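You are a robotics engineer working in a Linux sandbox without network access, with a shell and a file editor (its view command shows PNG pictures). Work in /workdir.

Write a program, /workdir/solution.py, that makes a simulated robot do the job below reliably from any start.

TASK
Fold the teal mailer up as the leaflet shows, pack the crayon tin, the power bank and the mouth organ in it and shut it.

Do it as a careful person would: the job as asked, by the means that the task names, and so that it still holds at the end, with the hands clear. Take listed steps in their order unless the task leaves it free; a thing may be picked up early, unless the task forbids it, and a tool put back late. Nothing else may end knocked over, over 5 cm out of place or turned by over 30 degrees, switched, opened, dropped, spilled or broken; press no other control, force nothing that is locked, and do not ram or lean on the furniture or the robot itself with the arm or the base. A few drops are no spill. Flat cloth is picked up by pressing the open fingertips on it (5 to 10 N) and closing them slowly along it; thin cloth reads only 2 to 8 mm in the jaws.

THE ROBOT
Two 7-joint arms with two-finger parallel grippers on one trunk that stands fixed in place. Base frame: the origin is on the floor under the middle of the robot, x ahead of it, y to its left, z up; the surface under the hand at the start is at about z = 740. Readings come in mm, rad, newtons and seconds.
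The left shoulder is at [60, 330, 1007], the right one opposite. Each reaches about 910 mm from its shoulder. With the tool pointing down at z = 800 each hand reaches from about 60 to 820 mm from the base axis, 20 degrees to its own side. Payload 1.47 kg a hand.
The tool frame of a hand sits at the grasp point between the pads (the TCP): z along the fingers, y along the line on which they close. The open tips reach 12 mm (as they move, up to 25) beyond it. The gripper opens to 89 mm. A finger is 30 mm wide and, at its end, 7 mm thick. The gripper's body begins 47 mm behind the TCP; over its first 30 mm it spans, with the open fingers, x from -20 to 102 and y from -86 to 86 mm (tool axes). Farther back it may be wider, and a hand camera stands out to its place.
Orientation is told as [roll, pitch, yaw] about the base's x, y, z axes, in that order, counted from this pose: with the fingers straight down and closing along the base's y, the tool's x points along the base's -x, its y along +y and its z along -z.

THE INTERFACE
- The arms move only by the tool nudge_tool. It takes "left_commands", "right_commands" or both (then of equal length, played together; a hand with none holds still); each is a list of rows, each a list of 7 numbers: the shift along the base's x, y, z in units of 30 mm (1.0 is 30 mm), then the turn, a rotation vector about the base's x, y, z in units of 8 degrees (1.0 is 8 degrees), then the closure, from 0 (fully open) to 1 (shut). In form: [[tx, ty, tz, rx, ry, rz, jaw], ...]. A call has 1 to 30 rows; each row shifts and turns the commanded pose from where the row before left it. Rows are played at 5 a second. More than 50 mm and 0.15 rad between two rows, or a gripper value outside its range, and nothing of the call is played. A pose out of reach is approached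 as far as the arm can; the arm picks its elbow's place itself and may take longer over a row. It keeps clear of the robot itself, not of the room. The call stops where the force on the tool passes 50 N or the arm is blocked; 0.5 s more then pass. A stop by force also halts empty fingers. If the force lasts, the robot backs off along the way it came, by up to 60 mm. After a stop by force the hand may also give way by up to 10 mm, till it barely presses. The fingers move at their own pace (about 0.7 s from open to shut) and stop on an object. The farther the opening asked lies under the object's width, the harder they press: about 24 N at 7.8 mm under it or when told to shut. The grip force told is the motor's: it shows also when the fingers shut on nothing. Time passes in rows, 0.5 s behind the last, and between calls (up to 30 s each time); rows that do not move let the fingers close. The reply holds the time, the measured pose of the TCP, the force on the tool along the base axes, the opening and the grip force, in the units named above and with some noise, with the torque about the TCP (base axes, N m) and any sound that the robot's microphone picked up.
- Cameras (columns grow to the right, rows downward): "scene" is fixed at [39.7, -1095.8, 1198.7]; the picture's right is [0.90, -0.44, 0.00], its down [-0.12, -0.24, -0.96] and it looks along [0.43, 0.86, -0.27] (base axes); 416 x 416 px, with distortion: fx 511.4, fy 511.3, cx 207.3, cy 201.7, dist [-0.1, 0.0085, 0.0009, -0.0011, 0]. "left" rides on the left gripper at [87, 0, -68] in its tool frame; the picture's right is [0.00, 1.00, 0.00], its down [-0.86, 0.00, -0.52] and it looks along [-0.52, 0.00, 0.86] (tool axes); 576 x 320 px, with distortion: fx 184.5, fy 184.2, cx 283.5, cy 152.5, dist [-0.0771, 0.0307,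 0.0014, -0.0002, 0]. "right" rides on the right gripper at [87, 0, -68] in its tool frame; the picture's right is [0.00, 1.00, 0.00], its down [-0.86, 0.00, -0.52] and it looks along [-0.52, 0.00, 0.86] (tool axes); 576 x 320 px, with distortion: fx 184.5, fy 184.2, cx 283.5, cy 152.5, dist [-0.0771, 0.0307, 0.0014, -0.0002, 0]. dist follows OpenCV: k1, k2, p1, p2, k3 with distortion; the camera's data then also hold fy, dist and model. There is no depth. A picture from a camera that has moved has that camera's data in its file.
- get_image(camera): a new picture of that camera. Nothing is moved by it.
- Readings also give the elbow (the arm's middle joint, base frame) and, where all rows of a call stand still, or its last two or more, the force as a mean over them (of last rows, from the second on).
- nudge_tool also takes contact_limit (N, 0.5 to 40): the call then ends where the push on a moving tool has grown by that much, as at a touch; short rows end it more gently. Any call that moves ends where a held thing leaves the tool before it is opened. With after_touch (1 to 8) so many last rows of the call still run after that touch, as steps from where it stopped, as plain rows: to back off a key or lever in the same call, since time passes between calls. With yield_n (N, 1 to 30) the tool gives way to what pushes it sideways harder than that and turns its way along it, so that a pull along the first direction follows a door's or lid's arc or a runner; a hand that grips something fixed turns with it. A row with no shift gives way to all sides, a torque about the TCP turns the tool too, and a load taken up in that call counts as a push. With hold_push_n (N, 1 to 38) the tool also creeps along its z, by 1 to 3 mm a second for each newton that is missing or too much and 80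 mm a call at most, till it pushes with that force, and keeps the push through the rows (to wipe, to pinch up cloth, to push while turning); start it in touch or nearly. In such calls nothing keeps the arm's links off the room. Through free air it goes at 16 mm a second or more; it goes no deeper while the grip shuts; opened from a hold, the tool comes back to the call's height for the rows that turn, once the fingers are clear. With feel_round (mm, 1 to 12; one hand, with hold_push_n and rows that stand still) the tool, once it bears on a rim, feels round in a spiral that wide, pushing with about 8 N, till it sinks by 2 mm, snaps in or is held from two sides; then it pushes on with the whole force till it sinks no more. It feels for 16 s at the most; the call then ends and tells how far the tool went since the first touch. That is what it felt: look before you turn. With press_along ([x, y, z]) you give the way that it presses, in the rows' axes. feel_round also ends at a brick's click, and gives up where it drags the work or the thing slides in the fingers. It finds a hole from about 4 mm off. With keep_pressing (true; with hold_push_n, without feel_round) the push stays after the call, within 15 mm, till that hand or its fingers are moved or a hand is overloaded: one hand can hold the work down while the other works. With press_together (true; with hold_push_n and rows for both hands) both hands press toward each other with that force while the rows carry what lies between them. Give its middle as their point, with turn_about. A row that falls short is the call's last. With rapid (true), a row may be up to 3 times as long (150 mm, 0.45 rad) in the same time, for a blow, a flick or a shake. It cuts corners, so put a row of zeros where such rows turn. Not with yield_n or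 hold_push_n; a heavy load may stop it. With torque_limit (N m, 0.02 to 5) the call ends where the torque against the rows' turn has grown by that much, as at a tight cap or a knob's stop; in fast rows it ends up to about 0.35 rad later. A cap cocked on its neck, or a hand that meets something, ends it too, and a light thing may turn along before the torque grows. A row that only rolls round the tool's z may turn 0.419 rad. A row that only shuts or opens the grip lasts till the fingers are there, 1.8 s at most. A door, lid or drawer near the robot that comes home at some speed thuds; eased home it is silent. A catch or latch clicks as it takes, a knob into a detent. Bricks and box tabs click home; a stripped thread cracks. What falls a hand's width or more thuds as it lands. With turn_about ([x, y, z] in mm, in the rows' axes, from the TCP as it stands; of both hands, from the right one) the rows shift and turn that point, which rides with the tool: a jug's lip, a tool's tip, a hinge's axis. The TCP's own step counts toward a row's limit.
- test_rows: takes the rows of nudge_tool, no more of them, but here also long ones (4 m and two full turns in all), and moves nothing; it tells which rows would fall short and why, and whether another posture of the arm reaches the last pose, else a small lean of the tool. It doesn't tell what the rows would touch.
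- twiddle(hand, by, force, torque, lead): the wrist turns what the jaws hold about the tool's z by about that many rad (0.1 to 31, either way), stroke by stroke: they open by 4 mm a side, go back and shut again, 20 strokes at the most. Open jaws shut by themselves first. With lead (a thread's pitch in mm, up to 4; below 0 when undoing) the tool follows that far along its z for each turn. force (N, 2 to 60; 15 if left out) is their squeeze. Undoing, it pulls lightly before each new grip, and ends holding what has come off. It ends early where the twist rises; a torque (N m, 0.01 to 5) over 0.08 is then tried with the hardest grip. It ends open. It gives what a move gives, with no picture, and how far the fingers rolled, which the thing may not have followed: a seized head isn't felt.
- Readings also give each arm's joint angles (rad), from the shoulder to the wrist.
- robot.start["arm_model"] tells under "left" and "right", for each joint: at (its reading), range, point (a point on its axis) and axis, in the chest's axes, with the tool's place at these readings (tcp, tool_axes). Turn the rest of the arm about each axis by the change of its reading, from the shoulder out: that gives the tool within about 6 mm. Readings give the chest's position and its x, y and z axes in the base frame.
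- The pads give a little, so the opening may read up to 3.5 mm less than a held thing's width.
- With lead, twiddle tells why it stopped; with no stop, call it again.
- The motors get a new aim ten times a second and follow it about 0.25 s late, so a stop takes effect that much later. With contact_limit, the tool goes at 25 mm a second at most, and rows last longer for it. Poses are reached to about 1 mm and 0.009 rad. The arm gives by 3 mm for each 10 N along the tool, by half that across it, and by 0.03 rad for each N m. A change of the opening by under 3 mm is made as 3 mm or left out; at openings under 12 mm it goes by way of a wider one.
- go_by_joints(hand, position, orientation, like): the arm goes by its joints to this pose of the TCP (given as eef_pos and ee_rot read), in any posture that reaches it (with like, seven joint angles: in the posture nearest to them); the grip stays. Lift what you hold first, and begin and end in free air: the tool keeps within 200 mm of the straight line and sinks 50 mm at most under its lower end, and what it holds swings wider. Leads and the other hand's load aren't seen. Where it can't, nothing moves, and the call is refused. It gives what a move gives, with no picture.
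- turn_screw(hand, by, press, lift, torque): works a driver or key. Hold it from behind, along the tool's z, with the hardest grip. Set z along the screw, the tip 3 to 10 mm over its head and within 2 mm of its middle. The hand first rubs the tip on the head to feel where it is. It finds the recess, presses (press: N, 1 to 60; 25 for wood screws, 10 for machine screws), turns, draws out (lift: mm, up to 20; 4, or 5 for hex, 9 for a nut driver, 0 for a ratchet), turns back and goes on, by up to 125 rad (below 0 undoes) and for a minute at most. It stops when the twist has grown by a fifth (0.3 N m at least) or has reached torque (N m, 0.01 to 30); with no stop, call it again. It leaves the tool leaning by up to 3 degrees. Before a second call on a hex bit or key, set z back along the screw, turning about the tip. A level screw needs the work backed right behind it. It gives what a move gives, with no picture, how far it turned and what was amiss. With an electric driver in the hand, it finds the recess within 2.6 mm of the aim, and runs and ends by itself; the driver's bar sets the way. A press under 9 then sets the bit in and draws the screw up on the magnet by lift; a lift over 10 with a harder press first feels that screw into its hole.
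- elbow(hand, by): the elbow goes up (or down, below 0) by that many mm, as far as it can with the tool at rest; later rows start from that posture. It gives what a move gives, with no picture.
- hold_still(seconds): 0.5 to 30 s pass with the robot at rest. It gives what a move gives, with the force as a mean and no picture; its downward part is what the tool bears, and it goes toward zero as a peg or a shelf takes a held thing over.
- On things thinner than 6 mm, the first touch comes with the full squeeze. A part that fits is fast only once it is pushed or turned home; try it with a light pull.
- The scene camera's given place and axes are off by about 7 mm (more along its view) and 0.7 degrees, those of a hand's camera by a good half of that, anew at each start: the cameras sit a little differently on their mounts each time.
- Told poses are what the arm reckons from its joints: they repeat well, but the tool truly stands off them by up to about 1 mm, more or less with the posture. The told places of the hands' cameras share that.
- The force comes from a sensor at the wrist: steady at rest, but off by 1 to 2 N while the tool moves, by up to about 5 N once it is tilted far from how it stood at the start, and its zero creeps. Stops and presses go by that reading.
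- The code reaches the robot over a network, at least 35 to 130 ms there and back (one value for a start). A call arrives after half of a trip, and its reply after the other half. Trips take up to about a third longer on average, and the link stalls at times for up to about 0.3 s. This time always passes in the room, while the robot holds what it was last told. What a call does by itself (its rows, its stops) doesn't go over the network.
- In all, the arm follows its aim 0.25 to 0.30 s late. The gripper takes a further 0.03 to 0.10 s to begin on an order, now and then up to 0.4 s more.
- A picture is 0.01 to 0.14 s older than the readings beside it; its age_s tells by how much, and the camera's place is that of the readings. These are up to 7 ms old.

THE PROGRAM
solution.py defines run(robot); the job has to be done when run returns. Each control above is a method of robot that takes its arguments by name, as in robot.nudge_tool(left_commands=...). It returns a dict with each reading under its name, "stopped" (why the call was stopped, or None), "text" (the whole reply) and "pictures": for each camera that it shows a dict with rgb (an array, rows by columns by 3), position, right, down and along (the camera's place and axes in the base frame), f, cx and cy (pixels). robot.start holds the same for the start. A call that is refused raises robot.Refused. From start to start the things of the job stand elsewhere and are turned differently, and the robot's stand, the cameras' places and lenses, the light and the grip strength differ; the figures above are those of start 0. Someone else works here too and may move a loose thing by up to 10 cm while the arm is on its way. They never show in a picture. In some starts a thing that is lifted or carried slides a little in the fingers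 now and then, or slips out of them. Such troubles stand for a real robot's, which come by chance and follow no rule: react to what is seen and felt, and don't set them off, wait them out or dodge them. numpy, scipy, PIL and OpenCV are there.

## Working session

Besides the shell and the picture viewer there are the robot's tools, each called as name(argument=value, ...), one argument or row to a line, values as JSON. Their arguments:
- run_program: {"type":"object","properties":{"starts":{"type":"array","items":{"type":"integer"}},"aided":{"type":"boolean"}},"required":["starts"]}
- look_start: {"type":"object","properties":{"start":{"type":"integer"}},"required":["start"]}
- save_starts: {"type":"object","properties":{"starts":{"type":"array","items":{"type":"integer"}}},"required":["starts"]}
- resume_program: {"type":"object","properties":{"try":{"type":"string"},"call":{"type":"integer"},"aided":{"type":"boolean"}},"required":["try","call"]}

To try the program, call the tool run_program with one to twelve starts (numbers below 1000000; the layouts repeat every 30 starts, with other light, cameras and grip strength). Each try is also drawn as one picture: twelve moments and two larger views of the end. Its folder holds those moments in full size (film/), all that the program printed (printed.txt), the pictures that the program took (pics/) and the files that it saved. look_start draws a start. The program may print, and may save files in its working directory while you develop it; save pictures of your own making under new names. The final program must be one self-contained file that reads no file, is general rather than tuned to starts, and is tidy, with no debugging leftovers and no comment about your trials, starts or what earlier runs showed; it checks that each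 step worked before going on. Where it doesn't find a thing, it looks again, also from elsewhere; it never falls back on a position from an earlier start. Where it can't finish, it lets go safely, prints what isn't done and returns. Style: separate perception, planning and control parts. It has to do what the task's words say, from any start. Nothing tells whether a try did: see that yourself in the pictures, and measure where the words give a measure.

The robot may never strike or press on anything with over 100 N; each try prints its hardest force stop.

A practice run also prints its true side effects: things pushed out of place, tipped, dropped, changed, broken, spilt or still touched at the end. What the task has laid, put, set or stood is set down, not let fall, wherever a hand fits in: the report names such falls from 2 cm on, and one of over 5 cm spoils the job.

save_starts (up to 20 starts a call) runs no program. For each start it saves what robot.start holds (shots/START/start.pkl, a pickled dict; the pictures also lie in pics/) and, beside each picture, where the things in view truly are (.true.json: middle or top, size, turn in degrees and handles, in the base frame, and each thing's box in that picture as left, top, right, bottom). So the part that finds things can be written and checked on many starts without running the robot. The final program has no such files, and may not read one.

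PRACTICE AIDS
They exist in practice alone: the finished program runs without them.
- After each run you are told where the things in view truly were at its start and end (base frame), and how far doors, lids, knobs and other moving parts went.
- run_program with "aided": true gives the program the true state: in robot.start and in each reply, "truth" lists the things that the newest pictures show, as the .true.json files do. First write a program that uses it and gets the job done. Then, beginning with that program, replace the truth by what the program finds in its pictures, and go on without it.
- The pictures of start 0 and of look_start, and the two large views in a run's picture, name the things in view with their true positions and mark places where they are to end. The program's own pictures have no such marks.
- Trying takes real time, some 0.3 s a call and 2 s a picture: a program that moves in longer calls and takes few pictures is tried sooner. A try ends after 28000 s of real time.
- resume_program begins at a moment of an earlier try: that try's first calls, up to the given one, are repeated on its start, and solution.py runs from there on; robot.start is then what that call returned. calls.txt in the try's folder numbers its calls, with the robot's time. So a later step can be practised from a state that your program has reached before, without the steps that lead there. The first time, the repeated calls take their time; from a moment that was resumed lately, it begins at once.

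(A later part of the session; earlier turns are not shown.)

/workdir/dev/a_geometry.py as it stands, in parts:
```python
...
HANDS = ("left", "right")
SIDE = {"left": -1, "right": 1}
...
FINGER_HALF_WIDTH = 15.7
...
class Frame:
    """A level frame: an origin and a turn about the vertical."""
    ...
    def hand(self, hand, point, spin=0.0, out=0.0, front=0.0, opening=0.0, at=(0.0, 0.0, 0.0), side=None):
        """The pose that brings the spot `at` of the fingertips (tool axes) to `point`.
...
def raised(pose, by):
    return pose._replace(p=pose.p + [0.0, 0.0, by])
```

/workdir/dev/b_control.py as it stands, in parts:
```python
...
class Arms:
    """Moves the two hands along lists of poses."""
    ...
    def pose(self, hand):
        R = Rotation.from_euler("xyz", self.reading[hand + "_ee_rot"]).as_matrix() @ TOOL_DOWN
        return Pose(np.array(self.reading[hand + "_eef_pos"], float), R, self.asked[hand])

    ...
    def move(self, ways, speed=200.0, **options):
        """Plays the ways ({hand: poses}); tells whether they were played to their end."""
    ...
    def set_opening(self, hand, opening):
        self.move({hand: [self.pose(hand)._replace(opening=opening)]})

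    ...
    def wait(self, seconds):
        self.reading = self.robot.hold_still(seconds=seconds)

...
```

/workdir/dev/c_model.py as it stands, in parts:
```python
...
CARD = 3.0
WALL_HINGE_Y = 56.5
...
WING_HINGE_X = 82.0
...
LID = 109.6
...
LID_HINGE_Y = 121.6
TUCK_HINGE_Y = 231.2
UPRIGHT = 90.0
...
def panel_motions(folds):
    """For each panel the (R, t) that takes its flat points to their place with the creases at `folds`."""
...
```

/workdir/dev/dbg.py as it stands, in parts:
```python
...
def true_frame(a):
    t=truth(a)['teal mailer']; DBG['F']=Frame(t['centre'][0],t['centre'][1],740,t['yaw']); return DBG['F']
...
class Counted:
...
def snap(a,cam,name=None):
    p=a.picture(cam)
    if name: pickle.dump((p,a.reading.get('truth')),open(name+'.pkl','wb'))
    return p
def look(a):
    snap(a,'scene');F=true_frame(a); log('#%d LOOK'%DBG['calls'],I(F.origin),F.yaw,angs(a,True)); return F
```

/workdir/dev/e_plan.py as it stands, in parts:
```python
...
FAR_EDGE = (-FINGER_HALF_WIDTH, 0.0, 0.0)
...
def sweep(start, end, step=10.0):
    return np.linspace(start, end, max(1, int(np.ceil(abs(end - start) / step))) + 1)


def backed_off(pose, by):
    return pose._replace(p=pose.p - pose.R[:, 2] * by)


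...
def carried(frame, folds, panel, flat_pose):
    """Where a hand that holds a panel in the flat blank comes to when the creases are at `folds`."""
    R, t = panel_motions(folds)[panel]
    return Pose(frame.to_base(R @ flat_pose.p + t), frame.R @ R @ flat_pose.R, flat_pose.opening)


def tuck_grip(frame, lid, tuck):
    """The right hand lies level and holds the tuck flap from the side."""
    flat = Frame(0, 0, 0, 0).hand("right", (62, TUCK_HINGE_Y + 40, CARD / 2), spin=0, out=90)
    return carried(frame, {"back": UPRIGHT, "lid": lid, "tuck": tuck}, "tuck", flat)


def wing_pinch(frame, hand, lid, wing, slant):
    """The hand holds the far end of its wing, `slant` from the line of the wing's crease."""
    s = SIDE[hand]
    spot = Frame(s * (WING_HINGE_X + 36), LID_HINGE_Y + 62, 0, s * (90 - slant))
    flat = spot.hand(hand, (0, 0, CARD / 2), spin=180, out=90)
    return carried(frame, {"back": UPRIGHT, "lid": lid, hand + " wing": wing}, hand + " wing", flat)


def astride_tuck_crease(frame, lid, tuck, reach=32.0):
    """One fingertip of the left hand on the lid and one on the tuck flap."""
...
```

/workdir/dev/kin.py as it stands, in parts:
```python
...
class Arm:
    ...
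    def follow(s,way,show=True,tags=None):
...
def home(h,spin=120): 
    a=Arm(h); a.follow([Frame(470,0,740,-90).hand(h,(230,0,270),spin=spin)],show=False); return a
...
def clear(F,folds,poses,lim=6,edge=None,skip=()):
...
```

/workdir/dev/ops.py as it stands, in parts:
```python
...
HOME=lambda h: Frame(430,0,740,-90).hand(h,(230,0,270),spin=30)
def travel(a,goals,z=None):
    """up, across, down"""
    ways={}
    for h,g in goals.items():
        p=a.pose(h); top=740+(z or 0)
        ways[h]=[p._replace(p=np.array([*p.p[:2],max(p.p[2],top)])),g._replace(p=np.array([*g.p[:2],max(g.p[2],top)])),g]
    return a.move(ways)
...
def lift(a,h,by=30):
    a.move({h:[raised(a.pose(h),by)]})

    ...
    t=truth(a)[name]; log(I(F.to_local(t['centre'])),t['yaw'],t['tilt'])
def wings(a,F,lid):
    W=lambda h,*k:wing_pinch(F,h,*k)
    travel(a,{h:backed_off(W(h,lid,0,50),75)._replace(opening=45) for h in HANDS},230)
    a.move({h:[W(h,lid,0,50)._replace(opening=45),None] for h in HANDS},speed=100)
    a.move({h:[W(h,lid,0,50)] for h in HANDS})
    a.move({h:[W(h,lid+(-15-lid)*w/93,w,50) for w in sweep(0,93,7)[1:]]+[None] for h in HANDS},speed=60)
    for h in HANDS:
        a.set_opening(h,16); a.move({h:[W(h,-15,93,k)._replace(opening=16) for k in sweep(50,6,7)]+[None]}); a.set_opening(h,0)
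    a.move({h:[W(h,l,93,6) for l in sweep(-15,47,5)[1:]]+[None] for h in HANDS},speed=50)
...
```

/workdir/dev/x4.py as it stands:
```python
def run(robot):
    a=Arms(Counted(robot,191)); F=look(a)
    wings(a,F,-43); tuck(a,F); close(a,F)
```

resume_program(
  try="028_start14",
  call=191,
  aided=true,
)

```text
start 14: the program ran to its end; ended at 536 s after 48 calls; force stops 0; side effects: none; picture: runs/029_start14/film.png
truly, at the start (base frame, mm): teal mailer middle [439.0, 1.0, 741.0], turned -110.0 degrees; crayon tin middle [649.0, -248.0, 748.0], turned -6.0 degrees; teal mailer inside top [443.0, 0.0, 743.0], turned -110.0 degrees; power bank middle [496.0, -311.0, 748.0], turned 132.0 degrees; mouth organ middle [455.0, 364.0, 749.0], turned 91.0 degrees; teal mailer left outer wall middle [483.0, 119.0, 741.0], turned to -0.0 degrees (shut 90.0, open 0.0); teal mailer left front ear middle [397.0, 139.0, 741.0], turned to -0.0 degrees (shut 90.0, open 0.0); teal mailer left wall top middle [495.0, 153.0, 741.0], turned to 0.0 degrees (shut 90.0, open 0.0); teal mailer left inner wall middle [507.0, 186.0, 741.0], turned to 0.0 degrees (shut 90.0, open 0.0); teal mailer left back ear middle [561.0, 79.0, 741.0], turned to 0.0 degrees (shut 90.0, open 0.0); teal mailer front wall middle [356.0, 32.0, 741.0], turned to 0.0 degrees (shut 90.0, open 0.0); teal mailer back wall middle [523.0, -30.0, 741.0], turned to -0.0 degrees (shut 90.0, open 0.0); teal mailer left lid wing middle [641.0, 39.0, 741.0], turned to 0.0 degrees (shut 90.0, open 0.0); teal mailer right wall top middle [383.0, -151.0, 741.0], turned to 0.0 degrees (shut 90.0, open 0.0); teal mailer right inner wall middle [371.0, -184.0, 741.0], turned to 0.0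 degrees (shut 90.0, open 0.0); teal mailer right back ear middle [481.0, -137.0, 741.0], turned to 0.0 degrees (shut 90.0, open 0.0)
truly, at the end (base frame, mm): teal mailer middle [565.0, -10.0, 741.0], turned -91.0 degrees; crayon tin middle [561.0, -14.0, 751.0], turned -2.0 degrees; power bank middle [560.0, -13.0, 767.0], turned 179.0 degrees; teal mailer tuck flap middle [486.0, -9.0, 840.0], turned to -2.7 degrees (shut 90.0, open 0.0); teal mailer lid middle [567.0, -10.0, 819.0], turned to 75.6 degrees (shut 90.0, open 0.0); teal mailer front wall middle [509.0, -9.0, 774.0], turned to 90.9 degrees (shut 90.0, open 0.0); teal mailer right front ear middle [532.0, -100.0, 772.0], turned to 89.5 degrees (shut 90.0, open 0.0); teal mailer right wall top middle [563.0, -101.0, 806.0], turned to 92.9 degrees (shut 90.0, open 0.0); teal mailer left wall top middle [566.0, 80.0, 806.0], turned to 92.9 degrees (shut 90.0, open 0.0); teal mailer right lid wing middle [560.0, -93.0, 796.0], turned to 88.8 degrees (shut 90.0, open 0.0); teal mailer right outer wall middle [563.0, -104.0, 774.0], turned to 89.6 degrees (shut 90.0, open 0.0); teal mailer right inner wall middle [563.0, -97.0, 774.0], turned to 86.5 degrees (shut 90.0, open 0.0); teal mailer left inner wall middle [566.0, 76.0, 774.0], turned to 86.5 degrees (shut 90.0, open 0.0); teal mailer left outer wall middle [566.0, 83.0, 774.0], turned to 89.6 degrees (shut 90.0, open 0.0); leaflet middle [901.0, -43.0, 873.0], turned -91.0 degrees
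truly, parts that move: teal mailer left outer wall turns from 90 (shut) to 0 (open) degrees: -0 at the start, -0 to 90.4 on the way, 89.6 at the end; teal mailer left front ear turns from 90 (shut) to 0 (open) degrees: -0 at the start, -0 to 90 on the way, 89.5 at the end; teal mailer left wall top turns from 90 (shut) to 0 (open) degrees: 0 at the start, 0 to 94 on the way, 92.9 at the end; teal mailer left inner wall turns from 90 (shut) to 0 (open) degrees: 0 at the start, 0 to 101.1 on the way, 86.5 at the end; teal mailer left back ear turns from 90 (shut) to 0 (open) degrees: 0 at the start, 0 to 90 on the way, 89.5 at the end; teal mailer front wall turns from 90 (shut) to 0 (open) degrees: 0 at the start, 0 to 91.2 on the way, 90.9 at the end; teal mailer back wall turns from 90 (shut) to 0 (open) degrees: -0 at the start, -0 to 91.2 on the way, 90.9 at the end; teal mailer left lid wing turns from 90 (shut) to 0 (open) degrees: 0 at the start, 0 to 94.3 on the way, 93.2 at the end
```

```bash
cd /workdir && ./lg
```

```text
#192 LOOK 479,2,740 -89.0 fW=90 LfE=90 LiW=86 LoW=90 LWt=93 Lid=-44 RfE=90 RiW=86 RoW=90 RWt=93
#193 450s travel:448 l(-176,133,147) o45 r(176,131,147) o45 M(0,0,1)y0 t0 bW=90
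#194 451s wings:567 l(-119,99,113) o45 r(119,100,113) o45 
#195 453s wings:568 l(-117,98,112) F(2,0,0) o3 r(117,99,112) F(-2,-1,2) o3 M(0,0,2)y0 t0 
#196 459s wings:569 l(-80,38,135) F(2,1,-1) o3 r(80,38,136) F(-2,1,3) o3 M(-1,-1,2)y-1 t0 LWg=93 Lid=-17 RWg=92
#197 460s set_openin:169 l(-81,39,135) o16 M(-1,0,1)y-1 t0 LWg=85
#198 462s wings:571 l(-80,38,135) o16 M(0,1,1)y-2 t0 
#199 463s set_openin:169 l(-79,37,136) F(2,-1,0) o3 M(-1,0,1)y-2 t0 LWg=94
#200 464s set_openin:169 r(81,39,134) F(2,1,0) o16 M(-2,2,2)y-1 t0 RWg=82
#201 467s wings:571 r(79,37,135) o16 RWg=85
#202 468s set_openin:169 r(80,37,136) o3 M(-1,3,2)y-1 t0 RWg=92
#203 471s wings:572 l(-80,-13,82) F(2,1,0) o3 r(80,-13,83) F(-1,2,3) o3 M(-1,4,3)y0 t1 Lid=44
#204 472s tuck:575 l(-81,-13,83) o3 r(81,-13,81) F(2,0,1) o16 M(-1,4,2)y0 t1 RWg=88
#205 473s tuck:577 l(-80,-13,83) o3 r(79,-49,110) o16 M(-1,4,3)y0 t1 
#206 477s tuck:578 l(-80,-13,83) o3 r(133,-51,171) o45 J127,-67,-133,115,-132,-60,165 
#207 479s tuck:579 l(-80,-13,83) o3 r(62,-51,170) F(1,-1,-1) o45 J134,-68,-131,118,-124,-52,159 M(-1,4,2)y0 t1 
#208 480s tuck:580 l(-80,-13,82) o3 r(62,-50,171) F(1,0,2) o3 J133,-68,-131,119,-124,-52,158 M(-1,2,2)y-1 t1 
#210 482s tuck:582 r(62,-50,171) o3 J133,-68,-131,119,-124,-52,158 l(-80,-13,83) o16 M(0,1,1)y-1 t0 
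#211 484s tuck:584 r(62,-51,171) F(2,-1,0) o3 J133,-68,-131,119,-124,-52,158 l(-160,-49,129) o16 M(0,1,1)y0 t0 
#212 487s tuck:585 r(61,-63,115) F(1,-1,-1) o3 J126,-87,-124,113,-149,-43,97 M(-1,2,2)y0 t1 Lid=50 Tk=70 STOP stopped in row 12 (right hand): the arm was blocked; the commanded pos
#214 491s close:590 r(61,-63,115) o3 J126,-87,-124,113,-149,-43,97 l(-21,-33,165) o60 
#215 493s close:591 r(62,-62,112) F(3,2,-3) o3 J126,-87,-124,113,-149,-42,97 l(-18,-30,118) F(-3,-4,10) o50 M(4,7,4)y-1 t1 Lid=54 Tk=66
#216 494s close:592 l(-18,-29,116) F(0,-2,6) o49 r(62,-63,115) F(2,0,-6) o15 J126,-87,-124,113,-149,-43,97 M(2,10,3)y0 t1 Tk=62
#217 495s close:593 l(-19,-28,114) F(1,-1,2) o48 r(131,-63,116) o14 J121,-82,-128,111,-150,-52,97 M(11,12,1)y-5 t0 Lid=57 Tk=56
#218 497s close:595 l(-20,-27,106) F(0,-1,2) o44 M(12,20,1)y-6 t0 Lid=63 Tk=54
#220 498s close:595 l(-20,-26,101) F(1,-1,2) o39 M(12,27,1)y-6 t0 Lid=67
#222 500s close:595 l(-20,-29,92) o39 M(13,28,1)y-7 t0 Lid=72 Tk=52
#224 501s close:595 l(-20,-34,82) o42 Lid=76 Tk=50
#226 502s close:597 l(-20,-35,84) o60 Tk=48
#227 503s close:597 l(-20,-57,117) o60 Lid=51 Tk=39
#228 LOOK 507,-11,740 -96.0 bW=91 fW=90 LfE=90 LiW=86 LWg=93 LoW=90 LWt=93 Lid=51 RfE=90 RiW=86 RWg=88 RoW=90 RWt=93 Tk=39
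#229 506s close:599 l(-17,-56,126) F(-2,0,4) o6 M(-4,24,1)y7 t0 Lid=81 Tk=-55
#230 508s close:600 l(-13,-55,98) F(0,-3,10) o9 M(-2,41,1)y7 t0 Lid=90 Tk=-40
#231 509s close:600 l(-20,-55,76) M(-7,58,1)y5 t0 Tk=-6 STOP stopped in row 5 (left hand): the held thing left the tool; the comman
#232 510s close:600 l(-17,-56,70) Tk=-0
#233 511s close:600 l(-17,-56,67) Tk=4
#234 512s close:600 l(-17,-55,63) Tk=8
#235 523s close:wait 
#236 525s close:601 l(-17,-55,140) Lid=76 Tk=-3
#237 LOOK 565,-10,740 -91.0 bW=91 fW=91 LfE=90 LiW=86 LWg=93 LoW=90 LWt=93 Lid=76 RfE=90 RiW=86 RWg=89 RoW=90 RWt=93 Tk=-3
#238 536s close:wait M(0,0,1)y0 t0 
#239 LOOK 565,-10,740 -91.0 bW=91 fW=91 LfE=90 LiW=86 LWg=93 LoW=90 LWt=93 Lid=76 RfE=90 RiW=86 RWg=89 RoW=90 RWt=93 Tk=-3
```

View /workdir/runs/029_start14/film.png

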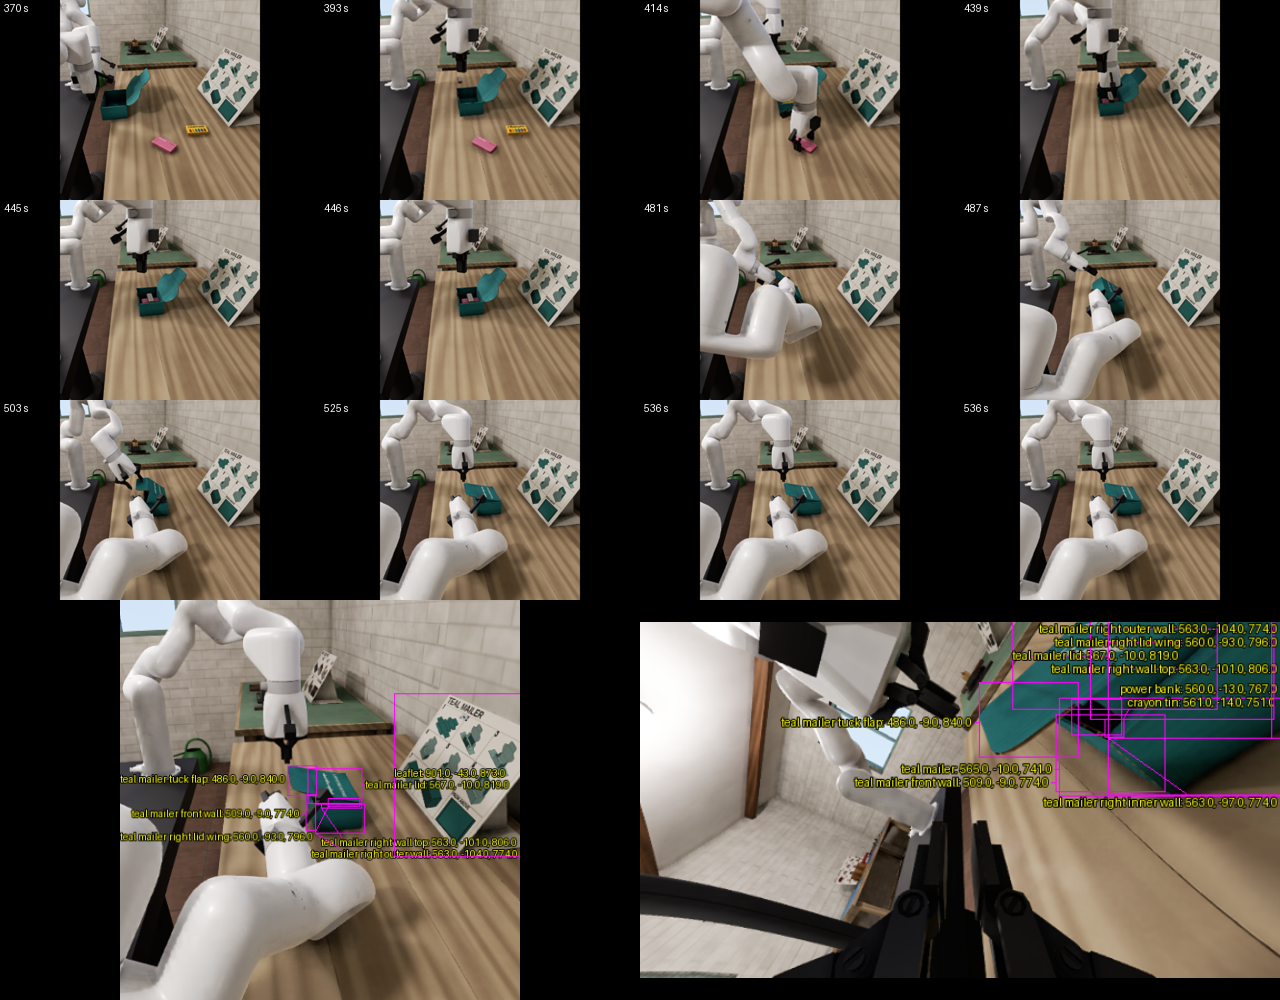

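```bash
cd /workdir && ls runs/029_start14 runs/029_start14/pics | head -50; tail -50 runs/029_start14/calls.txt | cut -c1-330 | sed -n 20,26p
```

```text
runs/029_start14:
calls.txt
film
film.png
log.txt
pics
printed.txt
solution.py

runs/029_start14/pics:
227_scene.json
227_scene.png
228_scene.json
228_scene.png
246_scene.json
246_scene.png
250_scene.json
250_scene.png
256_right.json
256_right.png
258_right.json
258_right.png
260_right.json
260_right.png
262_right.json
262_right.png
265_scene.json
265_scene.png
274_scene.json
274_scene.png
276_scene.json
276_scene.png
209 480.6 s get_image
210 481.9 s nudge_tool
211 484.1 s nudge_tool
212 487.1 s nudge_tool
213 487.2 s get_image
214 491.2 s nudge_tool
215 493.0 s nudge_tool
```

```bash
cd /workdir && cat >> dev/e_plan.py <<'E'


def on_lid(frame, hand, lid, reach=85.0, lift=0.0):
    """The shut hand with its tip on the outside of the lid."""
    R, t = panel_motions({"back": UPRIGHT, "lid": lid})["lid"]
    return frame.hand(hand, R @ [30, LID_HINGE_Y + reach, -lift] + t, spin=180, out=20, at=(FAR_EDGE[0], 5, 0))


def backstop(frame, hand, gap, height=25.0):
    """The open hand with both fingers behind the back wall."""
    return frame.hand(hand, (0, WALL_HINGE_Y + CARD / 2 + gap, height), spin=180, front=-8, opening=80, at=FAR_EDGE)
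E
cat > /tmp/k5.py <<'E'
exec(open('/workdir/dev/kin.py').read())
f={'back':90,'front':90,**{s+' '+e:90 for s in HANDS for e in('front ear','back ear','outer','top','inner')}}
fw={**f,'left wing':92,'right wing':92}
F=Frame(480,0,740,-90)
way=[backed_off(tuck_grip(F,-43,0),70)]+[tuck_grip(F,-43,t) for t in(0,50,100,150)]
home('right',120).follow(way)
hold=F.hand('left',(89,10,68),spin=180,out=15)
for t in(0,100,130,150): print(t,clear(F,{**f,'lid':-43,'tuck':t},{'right':tuck_grip(F,-43,t),'left':hold}))
for w in(0,50,93): print('w',w,clear(F,{**f,'lid':-15,'tuck':97,'left wing':w},{'left':wing_pinch(F,'left',-15,w,55)}))
for t in(0,10,20,30): print('t',t,clear(F,{**fw,'lid':47,'tuck':t},{'left':wing_pinch(F,'left',47,93,6),'right':on_lid(F,'right',47)}))
home('right',120).follow([wing_pinch(F,'right',-15,93,55),wing_pinch(F,'right',-15,93,6),wing_pinch(F,'right',47,93,6),backed_off(wing_pinch(F,'right',47,93,6),45),raised(on_lid(F,'right',47),70),on_lid(F,'right',47),backstop(F,'right',20,120),backstop(F,'right',0)])
for k in((50,90),(55,112),(71,104)): print(k,clear(F,{**fw,'lid':k[0],'tuck':k[1]},{'left':astride_tuck_crease(F,*k),'right':backstop(F,'right',0)}))
E
python3 /tmp/k5.py; grep -h "fold_front" runs/02[2-5]*/log.txt | tail -8
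```

```text
r 0 [-7, 46, -1, 92, 85, 96, 85] margin 63 minJ6 66 err 0 wrist [588, -403, 973]
r 1 [-1, 45, 1, 94, 89, 89, 84] margin 73 minJ6 89 err 0 wrist [588, -333, 973]
r 2 [-1, 39, 0, 103, 90, 90, 32] margin 74 minJ6 90 err 0 wrist [559, -333, 986]
r 3 [-1, 37, 0, 109, 90, 90, -23] margin 72 minJ6 90 err 0 wrist [535, -333, 971]
r 4 [0, 41, 0, 108, 90, 90, -76] margin 72 minJ6 90 err 0 wrist [534, -333, 940]
0 r:finger/tuck -2; l:finger/left back ear 6; l:finger/left outer -1; l:finger/left top -1; l:finger/left inner 1
100 r:finger/tuck -2; l:finger/left back ear 6; l:finger/left outer -1; l:finger/left top -1; l:finger/left inner 1
130 r:finger/lid 5; r:finger/tuck -2; r:finger/right wing -7; r:housing/right wing -6; l:finger/left back ear 6; l:finger/left outer -1; l:finger/left top -1; l:finger/left inner 1
150 r:finger/lid -3; r:finger/tuck -2; r:finger/right wing -15; r:housing/right wing -6; l:finger/left back ear 6; l:finger/left outer -1; l:finger/left top -1; l:finger/left inner 1
w 0 l:finger/left wing -2
w 50 l:finger/left wing -2
w 93 l:finger/tuck 3; l:finger/left wing -2
t 0 l:finger/left wing -2; l:finger/left top 2; l:finger/left inner 2; r:finger/lid 0
t 10 l:housing/tuck 4; l:finger/left wing -2; l:finger/left top 2; l:finger/left inner 2; r:finger/lid 0
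t 20 l:housing/tuck -0; l:finger/left wing -2; l:finger/left top 2; l:finger/left inner 2; r:finger/lid 0
t 30 l:housing/tuck -10; l:finger/left wing -2; l:finger/left top 2; l:finger/left inner 2; r:finger/lid 0
r 0 [20, 2, 13, 137, -73, 24, 100] margin 41 minJ6 23 err 0 wrist [350, -144, 1093]
r 1 [15, 21, 13, 101, -1, 67, 31] margin 45 minJ6 23 err 0 wrist [494, -115, 1154]
r 2 [33, 4, 9, 147, -112, 36, 148] margin 27 minJ6 19 err 0 wrist [287, -123, 1035]
r 3 [35, -6, 11, 153, -102, 36, 141] margin 28 minJ6 36 err 0 wrist [248, -129, 1058]
r 4 [45, 4, -18, 117, 24, 52, 14] margin 30 minJ6 14 err 0 wrist [417, -135, 1186]
r 5 [45, 10, -16, 122, 30, 43, 8] margin 59 minJ6 43 err 0 wrist [416, -127, 1119]
r 6 [40, 39, -12, 77, 12, 72, 25] margin 67 minJ6 47 err 0 wrist [542, -32, 1127]
r 7 [37, 42, -6, 87, 10, 58, 26] margin 76 minJ6 58 err 0 wrist [523, -34, 1032]
(50, 90) l:finger/lid 1; l:finger/tuck -0; r:finger/back 0; r:finger/lid 6; HANDS 12
(55, 112) l:finger/lid 1; l:finger/tuck -0; r:finger/back 0; r:finger/lid 6; HANDS 29
(71, 104) l:finger/front 1; l:finger/lid 1; l:finger/tuck 0; r:finger/back 0; r:finger/lid 6
#41 116s fold_front:437 r(62,-93,100) fW=86 LfE=-9 RfE=-9
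#29 80s fold_front:460 l(-58,20,42) r(63,-142,31) M(0,0,1)y0 t0 
#35 88s fold_front:462 r(62,-123,-20) F(1,-4,1) J-28,-32,98,164,-61,-1,-46 
#36 93s fold_front:464 r(62,-34,39) F(0,-2,1) M(1,2,1)y0 t0 fW=133
#37 95s fold_front:464 r(61,-30,32) F(1,-6,8) fW=142 LfE=-14 RfE=-14
#38 96s fold_front:464 r(61,-26,28) F(3,-7,14) fW=148 LfE=-30 RfE=-30
#40 116s fold_front:wait M(1,2,1)y1 t0 fW=151 LfE=-45 RfE=-45
#41 120s fold_front:466 r(63,-93,99) fW=90 LfE=-24 RfE=-24
```

```bash
cd /workdir && python3 - <<'E'
s=open('dev/e_plan.py').read()
s=s.replace("(62, TUCK_HINGE_Y + 40, CARD / 2)","(63, TUCK_HINGE_Y + 43, CARD / 2)")
s=s.replace("(0, WALL_HINGE_Y + CARD / 2 + gap, height), spin=180, front=-8, opening=80, at=FAR_EDGE)","(20, WALL_HINGE_Y + CARD / 2 + gap, height), spin=180, out=20, front=-10,\n                      opening=70, at=FAR_EDGE)").replace("gap, height=25.0","gap, height=30.0")
open('dev/e_plan.py','w').write(s)
s=open('dev/ops.py').read()
s=s[:s.index('def wings')]+'''
def crease_tuck(a,F,lid):
    base=F.hand('left',(89,10,68),spin=180,out=15)
    g=tuck_grip(F,lid,0)
    travel(a,{'left':raised(base,60),'right':backed_off(g,75)._replace(opening=50)},230)
    hold(a,'left',base,15)
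    a.move({'right':[g._replace(opening=50),None]},speed=100); a.move({'right':[g]})
    a.move({'right':[tuck_grip(F,lid,t) for t in sweep(0,142,7)[1:]]+[None]},speed=80)
    snap(a,'scene'); a.wait(15)
    a.move({'right':[tuck_grip(F,lid,t) for t in sweep(142,88,7)[1:]]+[None]},speed=80)
    a.set_opening('right',20); a.move({'right':[backed_off(a.pose('right'),100)]}); lift(a,'left',60)
    a.move({h:[raised(a.pose(h),100),HOME(h)] for h in HANDS})
def wings(a,F,lid):
    W=lambda h,*k:wing_pinch(F,h,*k)
    travel(a,{h:backed_off(W(h,lid,0,55),75)._replace(opening=45) for h in HANDS},230)
    a.move({h:[W(h,lid,0,55)._replace(opening=45),None] for h in HANDS},speed=100)
    a.move({h:[W(h,lid,0,55)] for h in HANDS})
    a.move({h:[W(h,lid+(-15-lid)*w/93,w,55) for w in sweep(0,93,7)[1:]]+[None] for h in HANDS},speed=60)
    for h in HANDS:
        a.set_opening(h,16); a.move({h:[W(h,-15,93,k)._replace(opening=16) for k in sweep(55,6,7)]+[None]}); a.set_opening(h,0)
    a.move({h:[W(h,l,93,6) for l in sweep(-15,47,5)[1:]]+[None] for h in HANDS},speed=50)
def hand_over(a,F):
    W=lambda h,*k:wing_pinch(F,h,*k)
    a.move({'left':[None],'right':[W('right',47,93,6)._replace(opening=16)]})
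    b=backed_off(W('right',47,93,6),45)._replace(opening=16)
    a.move({'left':[None],'right':[b]},speed=100)
    P=on_lid(F,'right',47)
    a.move({'left':[None],'right':[b._replace(p=b.p+F.R@[50,0,20]),P._replace(p=P.p+F.R@[80,0,80]),raised(P,25)]})
    a.move({'left':[None],'right':[P,None]},speed=40); snap(a,'scene')
    a.move({'right':[None],'left':[W('left',47,93,6)._replace(opening=16)]})
    b=backed_off(W('left',47,93,6),45)._replace(opening=16)
    a.move({'right':[None],'left':[b,b._replace(p=b.p+F.R@[-80,0,20])]},speed=100)
    a.move({'right':[on_lid(F,'right',l) for l in sweep(47,58,4)]+[None]},speed=40)
    a.move({'left':[F.hand('left',(150,-20,230),spin=120,opening=60)]}); snap(a,'scene'); a.wait(8)
    a.move({'right':[on_lid(F,'right',40),raised(on_lid(F,'right',40),30)]},speed=40)
    look(a)
def close(a,F):
    V=lambda l,t:astride_tuck_crease(F,l,t)
    a.move({'right':[backstop(F,'right',20,150),backstop(F,'right',15)]}); a.move({'right':[backstop(F,'right',0),None]},speed=30)
    v=V(50,85)
    a.move({'right':[None],'left':[backed_off(v,50)._replace(opening=60)]})
    a.move({'right':[None],'left':[v,None]},speed=60)
    for k in((53,100),(56,114),(64,114),(71,106)):
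        a.move({'left':[V(*k),None,None]},speed=30); snap(a,'scene')
    v=V(71,106)
    a.move({'left':[v._replace(opening=60)]}); a.move({'left':[backed_off(a.pose('left'),40)]}); look(a)
    P=lambda z:F.hand('left',(10,-25,z),spin=90)
    a.move({'left':[P(160),None,None,P(125)],'right':[backstop(F,'right',15),backstop(F,'right',20,150),HOME('right')]})
    for z in(95,80,70,66,63): a.move({'left':[P(z),None]},speed=30)
    a.wait(10); a.move({'left':[P(140)]},speed=50); look(a); a.wait(10); look(a)
'''
open('dev/ops.py','w').write(s)
open('dev/x4.py','w').write('''def run(robot):
    a=Arms(Counted(robot,191)); F=look(a)
    crease_tuck(a,F,-43); F=look(a); wings(a,F,-43); hand_over(a,F); close(a,true_frame(a))
''')
E
python3 /tmp/k5.py | tail -3; ./mk dev/ops.py dev/x4.py
```

```text
(50, 90) l:finger/lid 1; l:finger/tuck -0; r:finger/back -2; r:finger/right back ear 2; r:finger/right outer 4; r:finger/right inner 6
(55, 112) l:finger/lid 1; l:finger/tuck -0; r:finger/back -2; r:finger/right back ear 2; r:finger/right outer 4; r:finger/right inner 6
(71, 104) l:finger/front 1; l:finger/lid 1; l:finger/tuck 0; r:finger/back -2; r:finger/right back ear 2; r:finger/right outer 4; r:finger/right inner 6
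```

resume_program(
  try="028_start14",
  call=191,
  aided=true,
)

```text
start 14: the program ran to its end; ended at 606 s after 69 calls; force stops 3, the hardest at 69 N; side effects: none; picture: runs/030_start14/film.png
truly, at the start (base frame, mm): teal mailer middle [439.0, 1.0, 741.0], turned -110.0 degrees; crayon tin middle [649.0, -248.0, 748.0], turned -6.0 degrees; teal mailer inside top [443.0, 0.0, 743.0], turned -110.0 degrees; power bank middle [496.0, -311.0, 748.0], turned 132.0 degrees; mouth organ middle [455.0, 364.0, 749.0], turned 91.0 degrees; teal mailer left outer wall middle [483.0, 119.0, 741.0], turned to -0.0 degrees (shut 90.0, open 0.0); teal mailer left front ear middle [397.0, 139.0, 741.0], turned to -0.0 degrees (shut 90.0, open 0.0); teal mailer left wall top middle [495.0, 153.0, 741.0], turned to 0.0 degrees (shut 90.0, open 0.0); teal mailer left inner wall middle [507.0, 186.0, 741.0], turned to 0.0 degrees (shut 90.0, open 0.0); teal mailer left back ear middle [561.0, 79.0, 741.0], turned to 0.0 degrees (shut 90.0, open 0.0); teal mailer front wall middle [356.0, 32.0, 741.0], turned to 0.0 degrees (shut 90.0, open 0.0); teal mailer back wall middle [523.0, -30.0, 741.0], turned to -0.0 degrees (shut 90.0, open 0.0); teal mailer left lid wing middle [641.0, 39.0, 741.0], turned to 0.0 degrees (shut 90.0, open 0.0); teal mailer right wall top middle [383.0, -151.0, 741.0], turned to 0.0 degrees (shut 90.0, open 0.0); teal mailer right inner wall middle [371.0, -184.0, 741.0], turned to 0.0 degrees (shut 90.0, open 0.0); teal mailer right back ear middle [481.0, -137.0, 741.0], turned to 0.0 degrees (shut 90.0, open 0.0)
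truly, at the end (base frame, mm): teal mailer middle [534.0, 21.0, 798.0], turned -80.0 degrees; crayon tin middle [581.0, 23.0, 772.0], turned -171.0 degrees; teal mailer inside top [536.0, 22.0, 794.0], turned -80.0 degrees; power bank middle [610.0, 33.0, 767.0], turned 14.0 degrees; mouth organ middle [627.0, 43.0, 752.0], turned 111.0 degrees; teal mailer front wall middle [565.0, 27.0, 855.0], turned to 90.0 degrees (shut 90.0, open 0.0); teal mailer right front ear middle [580.0, -62.0, 830.0], turned to 89.5 degrees (shut 90.0, open 0.0); teal mailer left outer wall middle [550.0, 119.0, 798.0], turned to 89.6 degrees (shut 90.0, open 0.0); teal mailer right inner wall middle [581.0, -58.0, 798.0], turned to 85.4 degrees (shut 90.0, open 0.0); teal mailer right outer wall middle [583.0, -65.0, 798.0], turned to 89.6 degrees (shut 90.0, open 0.0); teal mailer left wall top middle [583.0, 121.0, 799.0], turned to 92.8 degrees (shut 90.0, open 0.0); teal mailer right wall top middle [614.0, -56.0, 799.0], turned to 93.9 degrees (shut 90.0, open 0.0); teal mailer back wall middle [567.0, 27.0, 741.0], turned to 89.2 degrees (shut 90.0, open 0.0); teal mailer lid middle [653.0, 42.0, 741.0], turned to 0.0 degrees (shut 90.0, open 0.0); teal mailer left lid wing middle [637.0, 137.0, 761.0], turned to 53.9 degrees (shut 90.0, open 0.0); teal mailer right lid wing middle [671.0, -61.0, 750.0], turned to 20.8 degrees (shut 90.0, open 0.0)
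truly, parts that move: teal mailer left outer wall turns from 90 (shut) to 0 (open) degrees: -0 at the start, -0 to 90.4 on the way, 89.6 at the end; teal mailer left front ear turns from 90 (shut) to 0 (open) degrees: -0 at the start, -0 to -0 on the way, -0 at the end; teal mailer left wall top turns from 90 (shut) to 0 (open) degrees: 0 at the start, 0 to 92.9 on the way, 92.8 at the end; teal mailer left inner wall turns from 90 (shut) to 0 (open) degrees: 0 at the start, 0 to 86.5 on the way, 86.5 at the end; teal mailer left back ear turns from 90 (shut) to 0 (open) degrees: 0 at the start, 0 to 0 on the way, 0 at the end; teal mailer front wall turns from 90 (shut) to 0 (open) degrees: 0 at the start, 0 to 91.2 on the way, 90 at the end; teal mailer back wall turns from 90 (shut) to 0 (open) degrees: -0 at the start, -0 to 91.2 on the way, 89.2 at the end; teal mailer left lid wing turns from 90 (shut) to 0 (open) degrees: 0 at the start, 0 to 96.6 on the way, 53.9 at the end
```

```bash
cd /workdir && ./lg
```

```text
#192 LOOK 479,2,740 -89.0 fW=90 LiW=86 LoW=90 LWt=93 Lid=-44 RiW=86 RoW=90 RWt=93
#194 456s travel:460 l(-89,12,128) r(141,160,178) F(1,-1,-1) o50 M(0,0,1)y0 t0 bW=90
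#195 457s hold:462 l(-89,10,74) 
#196 458s hold:462 l(-89,10,68) F(0,0,3) 
#198 461s hold:hold l(-89,10,68) F(0,0,14) 
#199 462s crease_tuc:582 r(65,160,178) o50 
#200 464s crease_tuc:582 r(63,161,178) F(1,-2,-1) o3 
#201 469s crease_tuc:583 r(62,88,141) F(-1,-2,1) o3 Lid=-41 RWg=-25 Tk=141
#203 484s crease_tuc:wait 
#204 487s crease_tuc:585 r(62,101,177) F(-2,-1,-1) o3 Lid=-44 RWg=-12 Tk=89
#205 488s set_openin:169 r(63,101,177) F(2,-1,-1) o20 Tk=85
#206 489s crease_tuc:586 r(163,100,176) F(1,-1,-1) o20 
#207 490s lift:464 l(-88,10,128) 
#209 498s crease_tuc:587 l(-229,-46,271) r(232,-53,269) 
#210 LOOK 479,2,740 -89.0 bW=90 fW=90 LiW=86 LoW=90 LWt=93 Lid=-44 RiW=86 RWg=-12 RoW=90 RWt=93 Tk=85
#211 502s travel:460 l(-181,129,144) o45 r(180,128,143) o45 
#212 504s wings:591 l(-119,100,112) o45 r(118,100,113) o45 
#213 505s wings:592 l(-118,99,112) o3 r(118,99,112) F(0,-2,0) o3 M(0,0,2)y0 t0 RWg=-0
#214 512s wings:593 l(-80,37,136) o3 J124,30,-87,145,0,4,48 r(80,37,137) F(1,1,5) o3 M(0,-1,1)y0 t0 LWg=93 Lid=-16 RWg=92
#215 513s set_openin:169 l(-80,38,135) o16 J124,29,-87,145,0,5,47 M(0,-1,1)y-1 t0 LWg=86
#216 516s wings:595 l(-79,37,139) F(-2,-5,5) o16 M(-9,13,2)y-10 t0 LWg=90 RWg=83 Tk=70
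#217 517s set_openin:169 l(-79,37,138) F(-2,-5,5) o4 LWg=96
#218 519s set_openin:169 r(83,39,138) F(2,1,1) o16 M(-6,17,2)y-8 t1 RWg=77 Tk=72
#219 522s wings:595 r(77,36,133) F(1,-3,2) o16 M(5,37,1)y5 t0 LWg=89 RWg=50 Tk=78
#220 523s set_openin:169 r(77,36,133) F(-1,-3,2) 
#221 526s wings:596 l(-78,-10,90) F(2,7,18) o4 J129,54,-81,157,-11,-17,84 r(81,-13,82) J112,36,-52,151,56,-26,17 M(6,32,9)y4 t7 LWg=85 Lid=24 RiW=85 RWg=47 RWt=96 Tk=75
#222 527s hand_over:599 l(-79,-10,89) F(2,7,16) o4 J129,54,-81,157,-11,-17,84 r(80,-13,82) o16 J110,35,-50,152,53,-29,18 M(5,33,9)y4 t7 RWg=45
#223 529s hand_over:601 l(-79,-10,89) F(2,7,14) o4 J129,54,-81,157,-11,-17,84 r(80,-49,110) o16 J131,35,-63,153,75,-21,3 M(5,33,8)y5 t7 RWg=42
#224 532s hand_over:603 l(-84,-13,81) F(-3,2,3) o4 J129,53,-80,158,-11,-16,84 r(30,19,164) F(12,-3,21) M(-11,22,2)y7 t0 LWg=94 Lid=28 RWg=34 Tk=83
#225 533s hand_over:604 l(-86,-11,81) F(-1,2,2) o4 J128,54,-80,158,-11,-16,84 r(28,21,165) o3 M(-10,24,2)y7 t0 LWg=91 RWg=30 Tk=87 STOP stopped in row 4 (right hand): the force on the tool passed its limit 
#227 534s hand_over:605 r(28,21,164) F(3,-2,6) l(-79,-14,81) o16 J128,52,-80,158,-11,-18,83 
#228 536s hand_over:607 r(28,21,164) F(3,-1,6) l(-159,-49,129) o16 J148,46,-105,175,-13,-19,70 LWg=85
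#229 538s hand_over:608 r(24,20,160) F(2,-2,7) M(-16,29,2)y6 t0 Lid=32 RWg=22 STOP stopped in row 6 (right hand): the force on the tool passed its limit 
#230 541s hand_over:609 l(-150,-19,230) o60 
#232 549s hand_over:wait LWg=86
#233 552s hand_over:610 r(25,18,161) M(-19,51,2)y11 t0 LWg=55 Lid=18 RWg=21 Tk=85
#234 LOOK 530,22,740 -78.0 bW=91 fW=90 LiW=86 LWg=55 LoW=90 LWt=93 Lid=18 RiW=85 RWg=21 RoW=90 RWt=95 Tk=85
#235 555s close:614 r(21,95,43) F(-2,11,22) o71 M(13,18,50)y8 t62 bW=87 Lid=4 Tk=97
#236 556s close:614 r(24,82,42) F(1,21,36) o72 M(11,9,51)y4 t62 
#237 558s close:616 r(23,81,41) F(0,20,36) o73 l(-19,-28,169) o60 M(10,9,51)y3 t62 
#238 560s close:617 r(23,81,41) F(1,20,36) o72 l(-20,-27,116) o49 
#239 561s close:619 l(-20,-27,110) o43 
#241 562s close:619 l(-20,-24,104) o37 
#243 564s close:619 l(-19,-28,96) F(1,0,6) o38 M(10,8,50)y3 t62 Tk=98
#245 566s close:619 l(-18,-32,91) F(-4,-3,23) o44 M(11,7,50)y3 t60 bW=85
#247 568s close:621 l(-18,-37,87) F(-3,-4,26) o65 
#248 568s close:621 l(-23,-59,103) o60 M(11,8,50)y3 t61 
#249 LOOK 540,13,740 -75.0 bW=85 fW=91 LiW=86 LWg=55 LoW=90 LWt=93 Lid=4 RiW=85 RWg=21 RoW=90 RWt=95 Tk=100
#250 574s close:623 l(0,-62,170) F(-1,1,0) r(156,-99,199) F(2,0,0) M(-9,-4,58)y-5 t89 bW=89 Lid=0 STOP stopped in row 24 (left hand): the force on the tool passed its limit 
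#251 578s close:624 l(-22,-35,97) 
#252 579s close:624 l(-22,-32,80) 
#253 580s close:624 l(-22,-32,70) 
#254 581s close:624 l(-23,-31,67) 
#255 582s close:624 l(-22,-32,63) 
#256 593s close:wait 
#257 595s close:625 l(-23,-32,140) 
#258 LOOK 534,21,740 -80.0 bW=89 fW=90 LiW=86 LWg=54 LoW=90 LWt=93 RiW=85 RWg=21 RoW=90 RWt=94 Tk=100
#259 606s close:wait M(0,0,58)y0 t89 
#260 LOOK 534,21,740 -80.0 bW=89 fW=90 LiW=86 LWg=54 LoW=90 LWt=93 RiW=85 RWg=21 RoW=90 RWt=94 Tk=100
```

```bash
cd /workdir && python3 - <<'E'
s=open('dev/e_plan.py').read()
s=s[:s.index('def wing_pinch')]+'''def wing_pinch(frame, hand, lid, wing, opening=0.0):
    """The hand holds its wing by the faces, at a slant to the wing's crease."""
    s = SIDE[hand]
    spot = Frame(s * (WING_HINGE_X + 34), LID_HINGE_Y + 62, 0, s * 30)
    flat = spot.hand(hand, (0, 0, CARD / 2), spin=180, out=90, opening=opening)
    return carried(frame, {"back": UPRIGHT, "lid": lid, hand + " wing": wing}, hand + " wing", flat)


def wing_clamp(frame, hand, lid, x, behind, opening):
    """The level hand with its tips at `x`: one pad `behind` the lid, the other over the wing."""
    flat = Frame(0, 0, 0, 0).hand(hand, (x, LID_HINGE_Y + 64, opening / 2 - behind), spin=180, out=90, opening=opening)
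    return carried(frame, {"back": UPRIGHT, "lid": lid}, "lid", flat)


def on_lid(frame, lid, gap=0.0):
    """The shut right hand against the outside of the lid."""
    R, t = panel_motions({"back": UPRIGHT, "lid": lid})["lid"]
    point, end = (R @ [15, LID_HINGE_Y + reach, 0] + t for reach in (92, LID + 2))
    point[1] = max(point[1], end[1]) + gap
    return frame.hand("right", point, spin=180, out=20, at=(-FINGER_HALF_WIDTH, 5, 0))


def front_stop(frame, gap, height=15.0):
    """The shut left hand against the foot of the front wall."""
    return frame.hand("left", (0, -WALL_HINGE_Y - CARD / 2 - gap, height), spin=0, front=28, out=25, at=FAR_EDGE)


def on_tuck(frame, lid, tuck, gap=0.0):
    """The shut left hand against the outside of the tuck flap."""
    R, t = panel_motions({"back": UPRIGHT, "lid": lid, "tuck": tuck})["tuck"]
    return frame.hand("left", R @ [0, TUCK_HINGE_Y + 36, -gap] + t, spin=0, front=28, out=25, at=FAR_EDGE)
'''
open('dev/e_plan.py','w').write(s)
E
cat > /tmp/k5.py <<'E'
exec(open('/workdir/dev/kin.py').read())
f={'back':90,'front':90,**{s+' '+e:90 for s in HANDS for e in('front ear','back ear','outer','top','inner')}}
fw={**f,'left wing':95,'right wing':95}
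F=Frame(480,0,740,-90)
for w in(0,50,93): print('w',w,clear(F,{**f,'lid':-43,'tuck':90,'left wing':w,'right wing':w},{h:wing_pinch(F,h,-43,w) for h in HANDS}))
home('left',120).follow([backed_off(wing_pinch(F,'left',-43,0),70)]+[wing_pinch(F,'left',-43,w) for w in(0,45,93,54)]+[backed_off(wing_pinch(F,'left',-43,54),50),wing_clamp(F,'left',-43,135,8,38),wing_clamp(F,'left',-43,50,0,15),HOME('left') if 0 else front_stop(F,10,150),front_stop(F,0),on_tuck(F,50,85,10),on_tuck(F,66,110)])
print(clear(F,{**f,'lid':-43,'tuck':90,'left wing':54,'right wing':54},{h:wing_clamp(F,h,-43,125,8,38) for h in HANDS}))
print(clear(F,{**f,'lid':-43,'tuck':90,'left wing':158,'right wing':158},{h:wing_clamp(F,h,-43,50,0,15) for h in HANDS}))
home('right',120).follow([on_lid(F,l) for l in(-43,0,50,90)])
for l in(-43,-20,0,20,35,50): print(l,clear(F,{**fw,'lid':l,'tuck':85},{'left':front_stop(F,0),'right':on_lid(F,l)}))
for k in((50,85),(55,112),(66,110)): print(k,clear(F,{**fw,'lid':k[0],'tuck':k[1]},{'left':on_tuck(F,*k),'right':on_lid(F,k[0])}))
E
python3 /tmp/k5.py
```

```text
w 0 l:finger/left wing -2; r:finger/right wing -2
w 50 l:finger/left wing -2; r:finger/right wing -2
w 93 l:finger/left wing -2; r:finger/right wing -2
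l 0 [-8, 50, -1, 75, 56, 100, -87] margin 65 minJ6 72 err 0 wrist [637, 414, 1026]
l 1 [-3, 46, 1, 85, 58, 92, -89] margin 70 minJ6 92 err 0 wrist [615, 351, 1002]
l 2 [14, 13, -2, 122, 56, 44, -58] margin 59 minJ6 44 err 0 wrist [465, 241, 1096]
l 3 [42, 11, -12, 120, -14, 37, 43] margin 56 minJ6 30 err 0 wrist [419, 118, 1120]
l 4 [17, 10, 1, 125, 49, 35, -44] margin 55 minJ6 29 err 0 wrist [441, 213, 1101]
l 5 [15, 3, -2, 126, 44, 41, -41] margin 55 minJ6 37 err 0 wrist [431, 242, 1141]
l 6 [-11, 44, 2, 106, 81, 94, -107] margin 55 minJ6 44 err 0 wrist [535, 406, 926]
l 7 [-2, 44, 4, 106, 89, 87, -107] margin 68 minJ6 87 err 0 wrist [538, 322, 923]
l 8 [26, -9, 28, 153, 54, -3, -185] margin -38 minJ6 -3 err 0 wrist [215, 108, 1067]
l 9 [69, 19, -21, 134, 159, 9, -294] margin -119 minJ6 -8 err 0 wrist [306, 51, 1005]
l 10 [37, 2, 18, 137, 122, -8, -257] margin -118 minJ6 -8 err 0 wrist [259, 48, 1089]
l 11 [59, 10, -11, 132, 149, -1, -286] margin -111 minJ6 -5 err 0 wrist [307, 48, 1062]

l:finger/lid -0; l:finger/left wing -0; r:finger/lid -0; r:finger/right wing -0
r 0 [29, 33, -8, 86, 28, 56, 8] margin 65 minJ6 56 err 0 wrist [554, -113, 1126]
r 1 [31, 18, -5, 105, 25, 51, 12] margin 76 minJ6 51 err 0 wrist [479, -117, 1150]
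r 2 [34, 10, -3, 122, 27, 41, 12] margin 59 minJ6 41 err 0 wrist [408, -118, 1118]
r 3 [34, 13, 0, 128, 33, 31, 7] margin 53 minJ6 31 err 0 wrist [385, -111, 1062]
-43 l:finger/front -1; l/table 2; r:finger/lid 1; r:finger/tuck 1
-20 l:finger/front -1; l/table 2; r:finger/lid 1; r:finger/tuck 1
0 l:finger/front -1; l/table 2; r:finger/lid 0; r:finger/tuck -0
20 l:finger/front -1; l/table 2; r:finger/lid 0; r:finger/tuck 6
35 l:finger/front -1; l/table 2; r:finger/lid 0
50 l:finger/front -1; l:block/tuck 3; l/table 2; r:finger/lid 0
(50, 85) l:finger/tuck -1; r:finger/lid 0
(55, 112) l:finger/tuck -0; r:finger/lid 0
(66, 110) l:finger/front 4; l:finger/tuck -0; r:finger/lid 0
```

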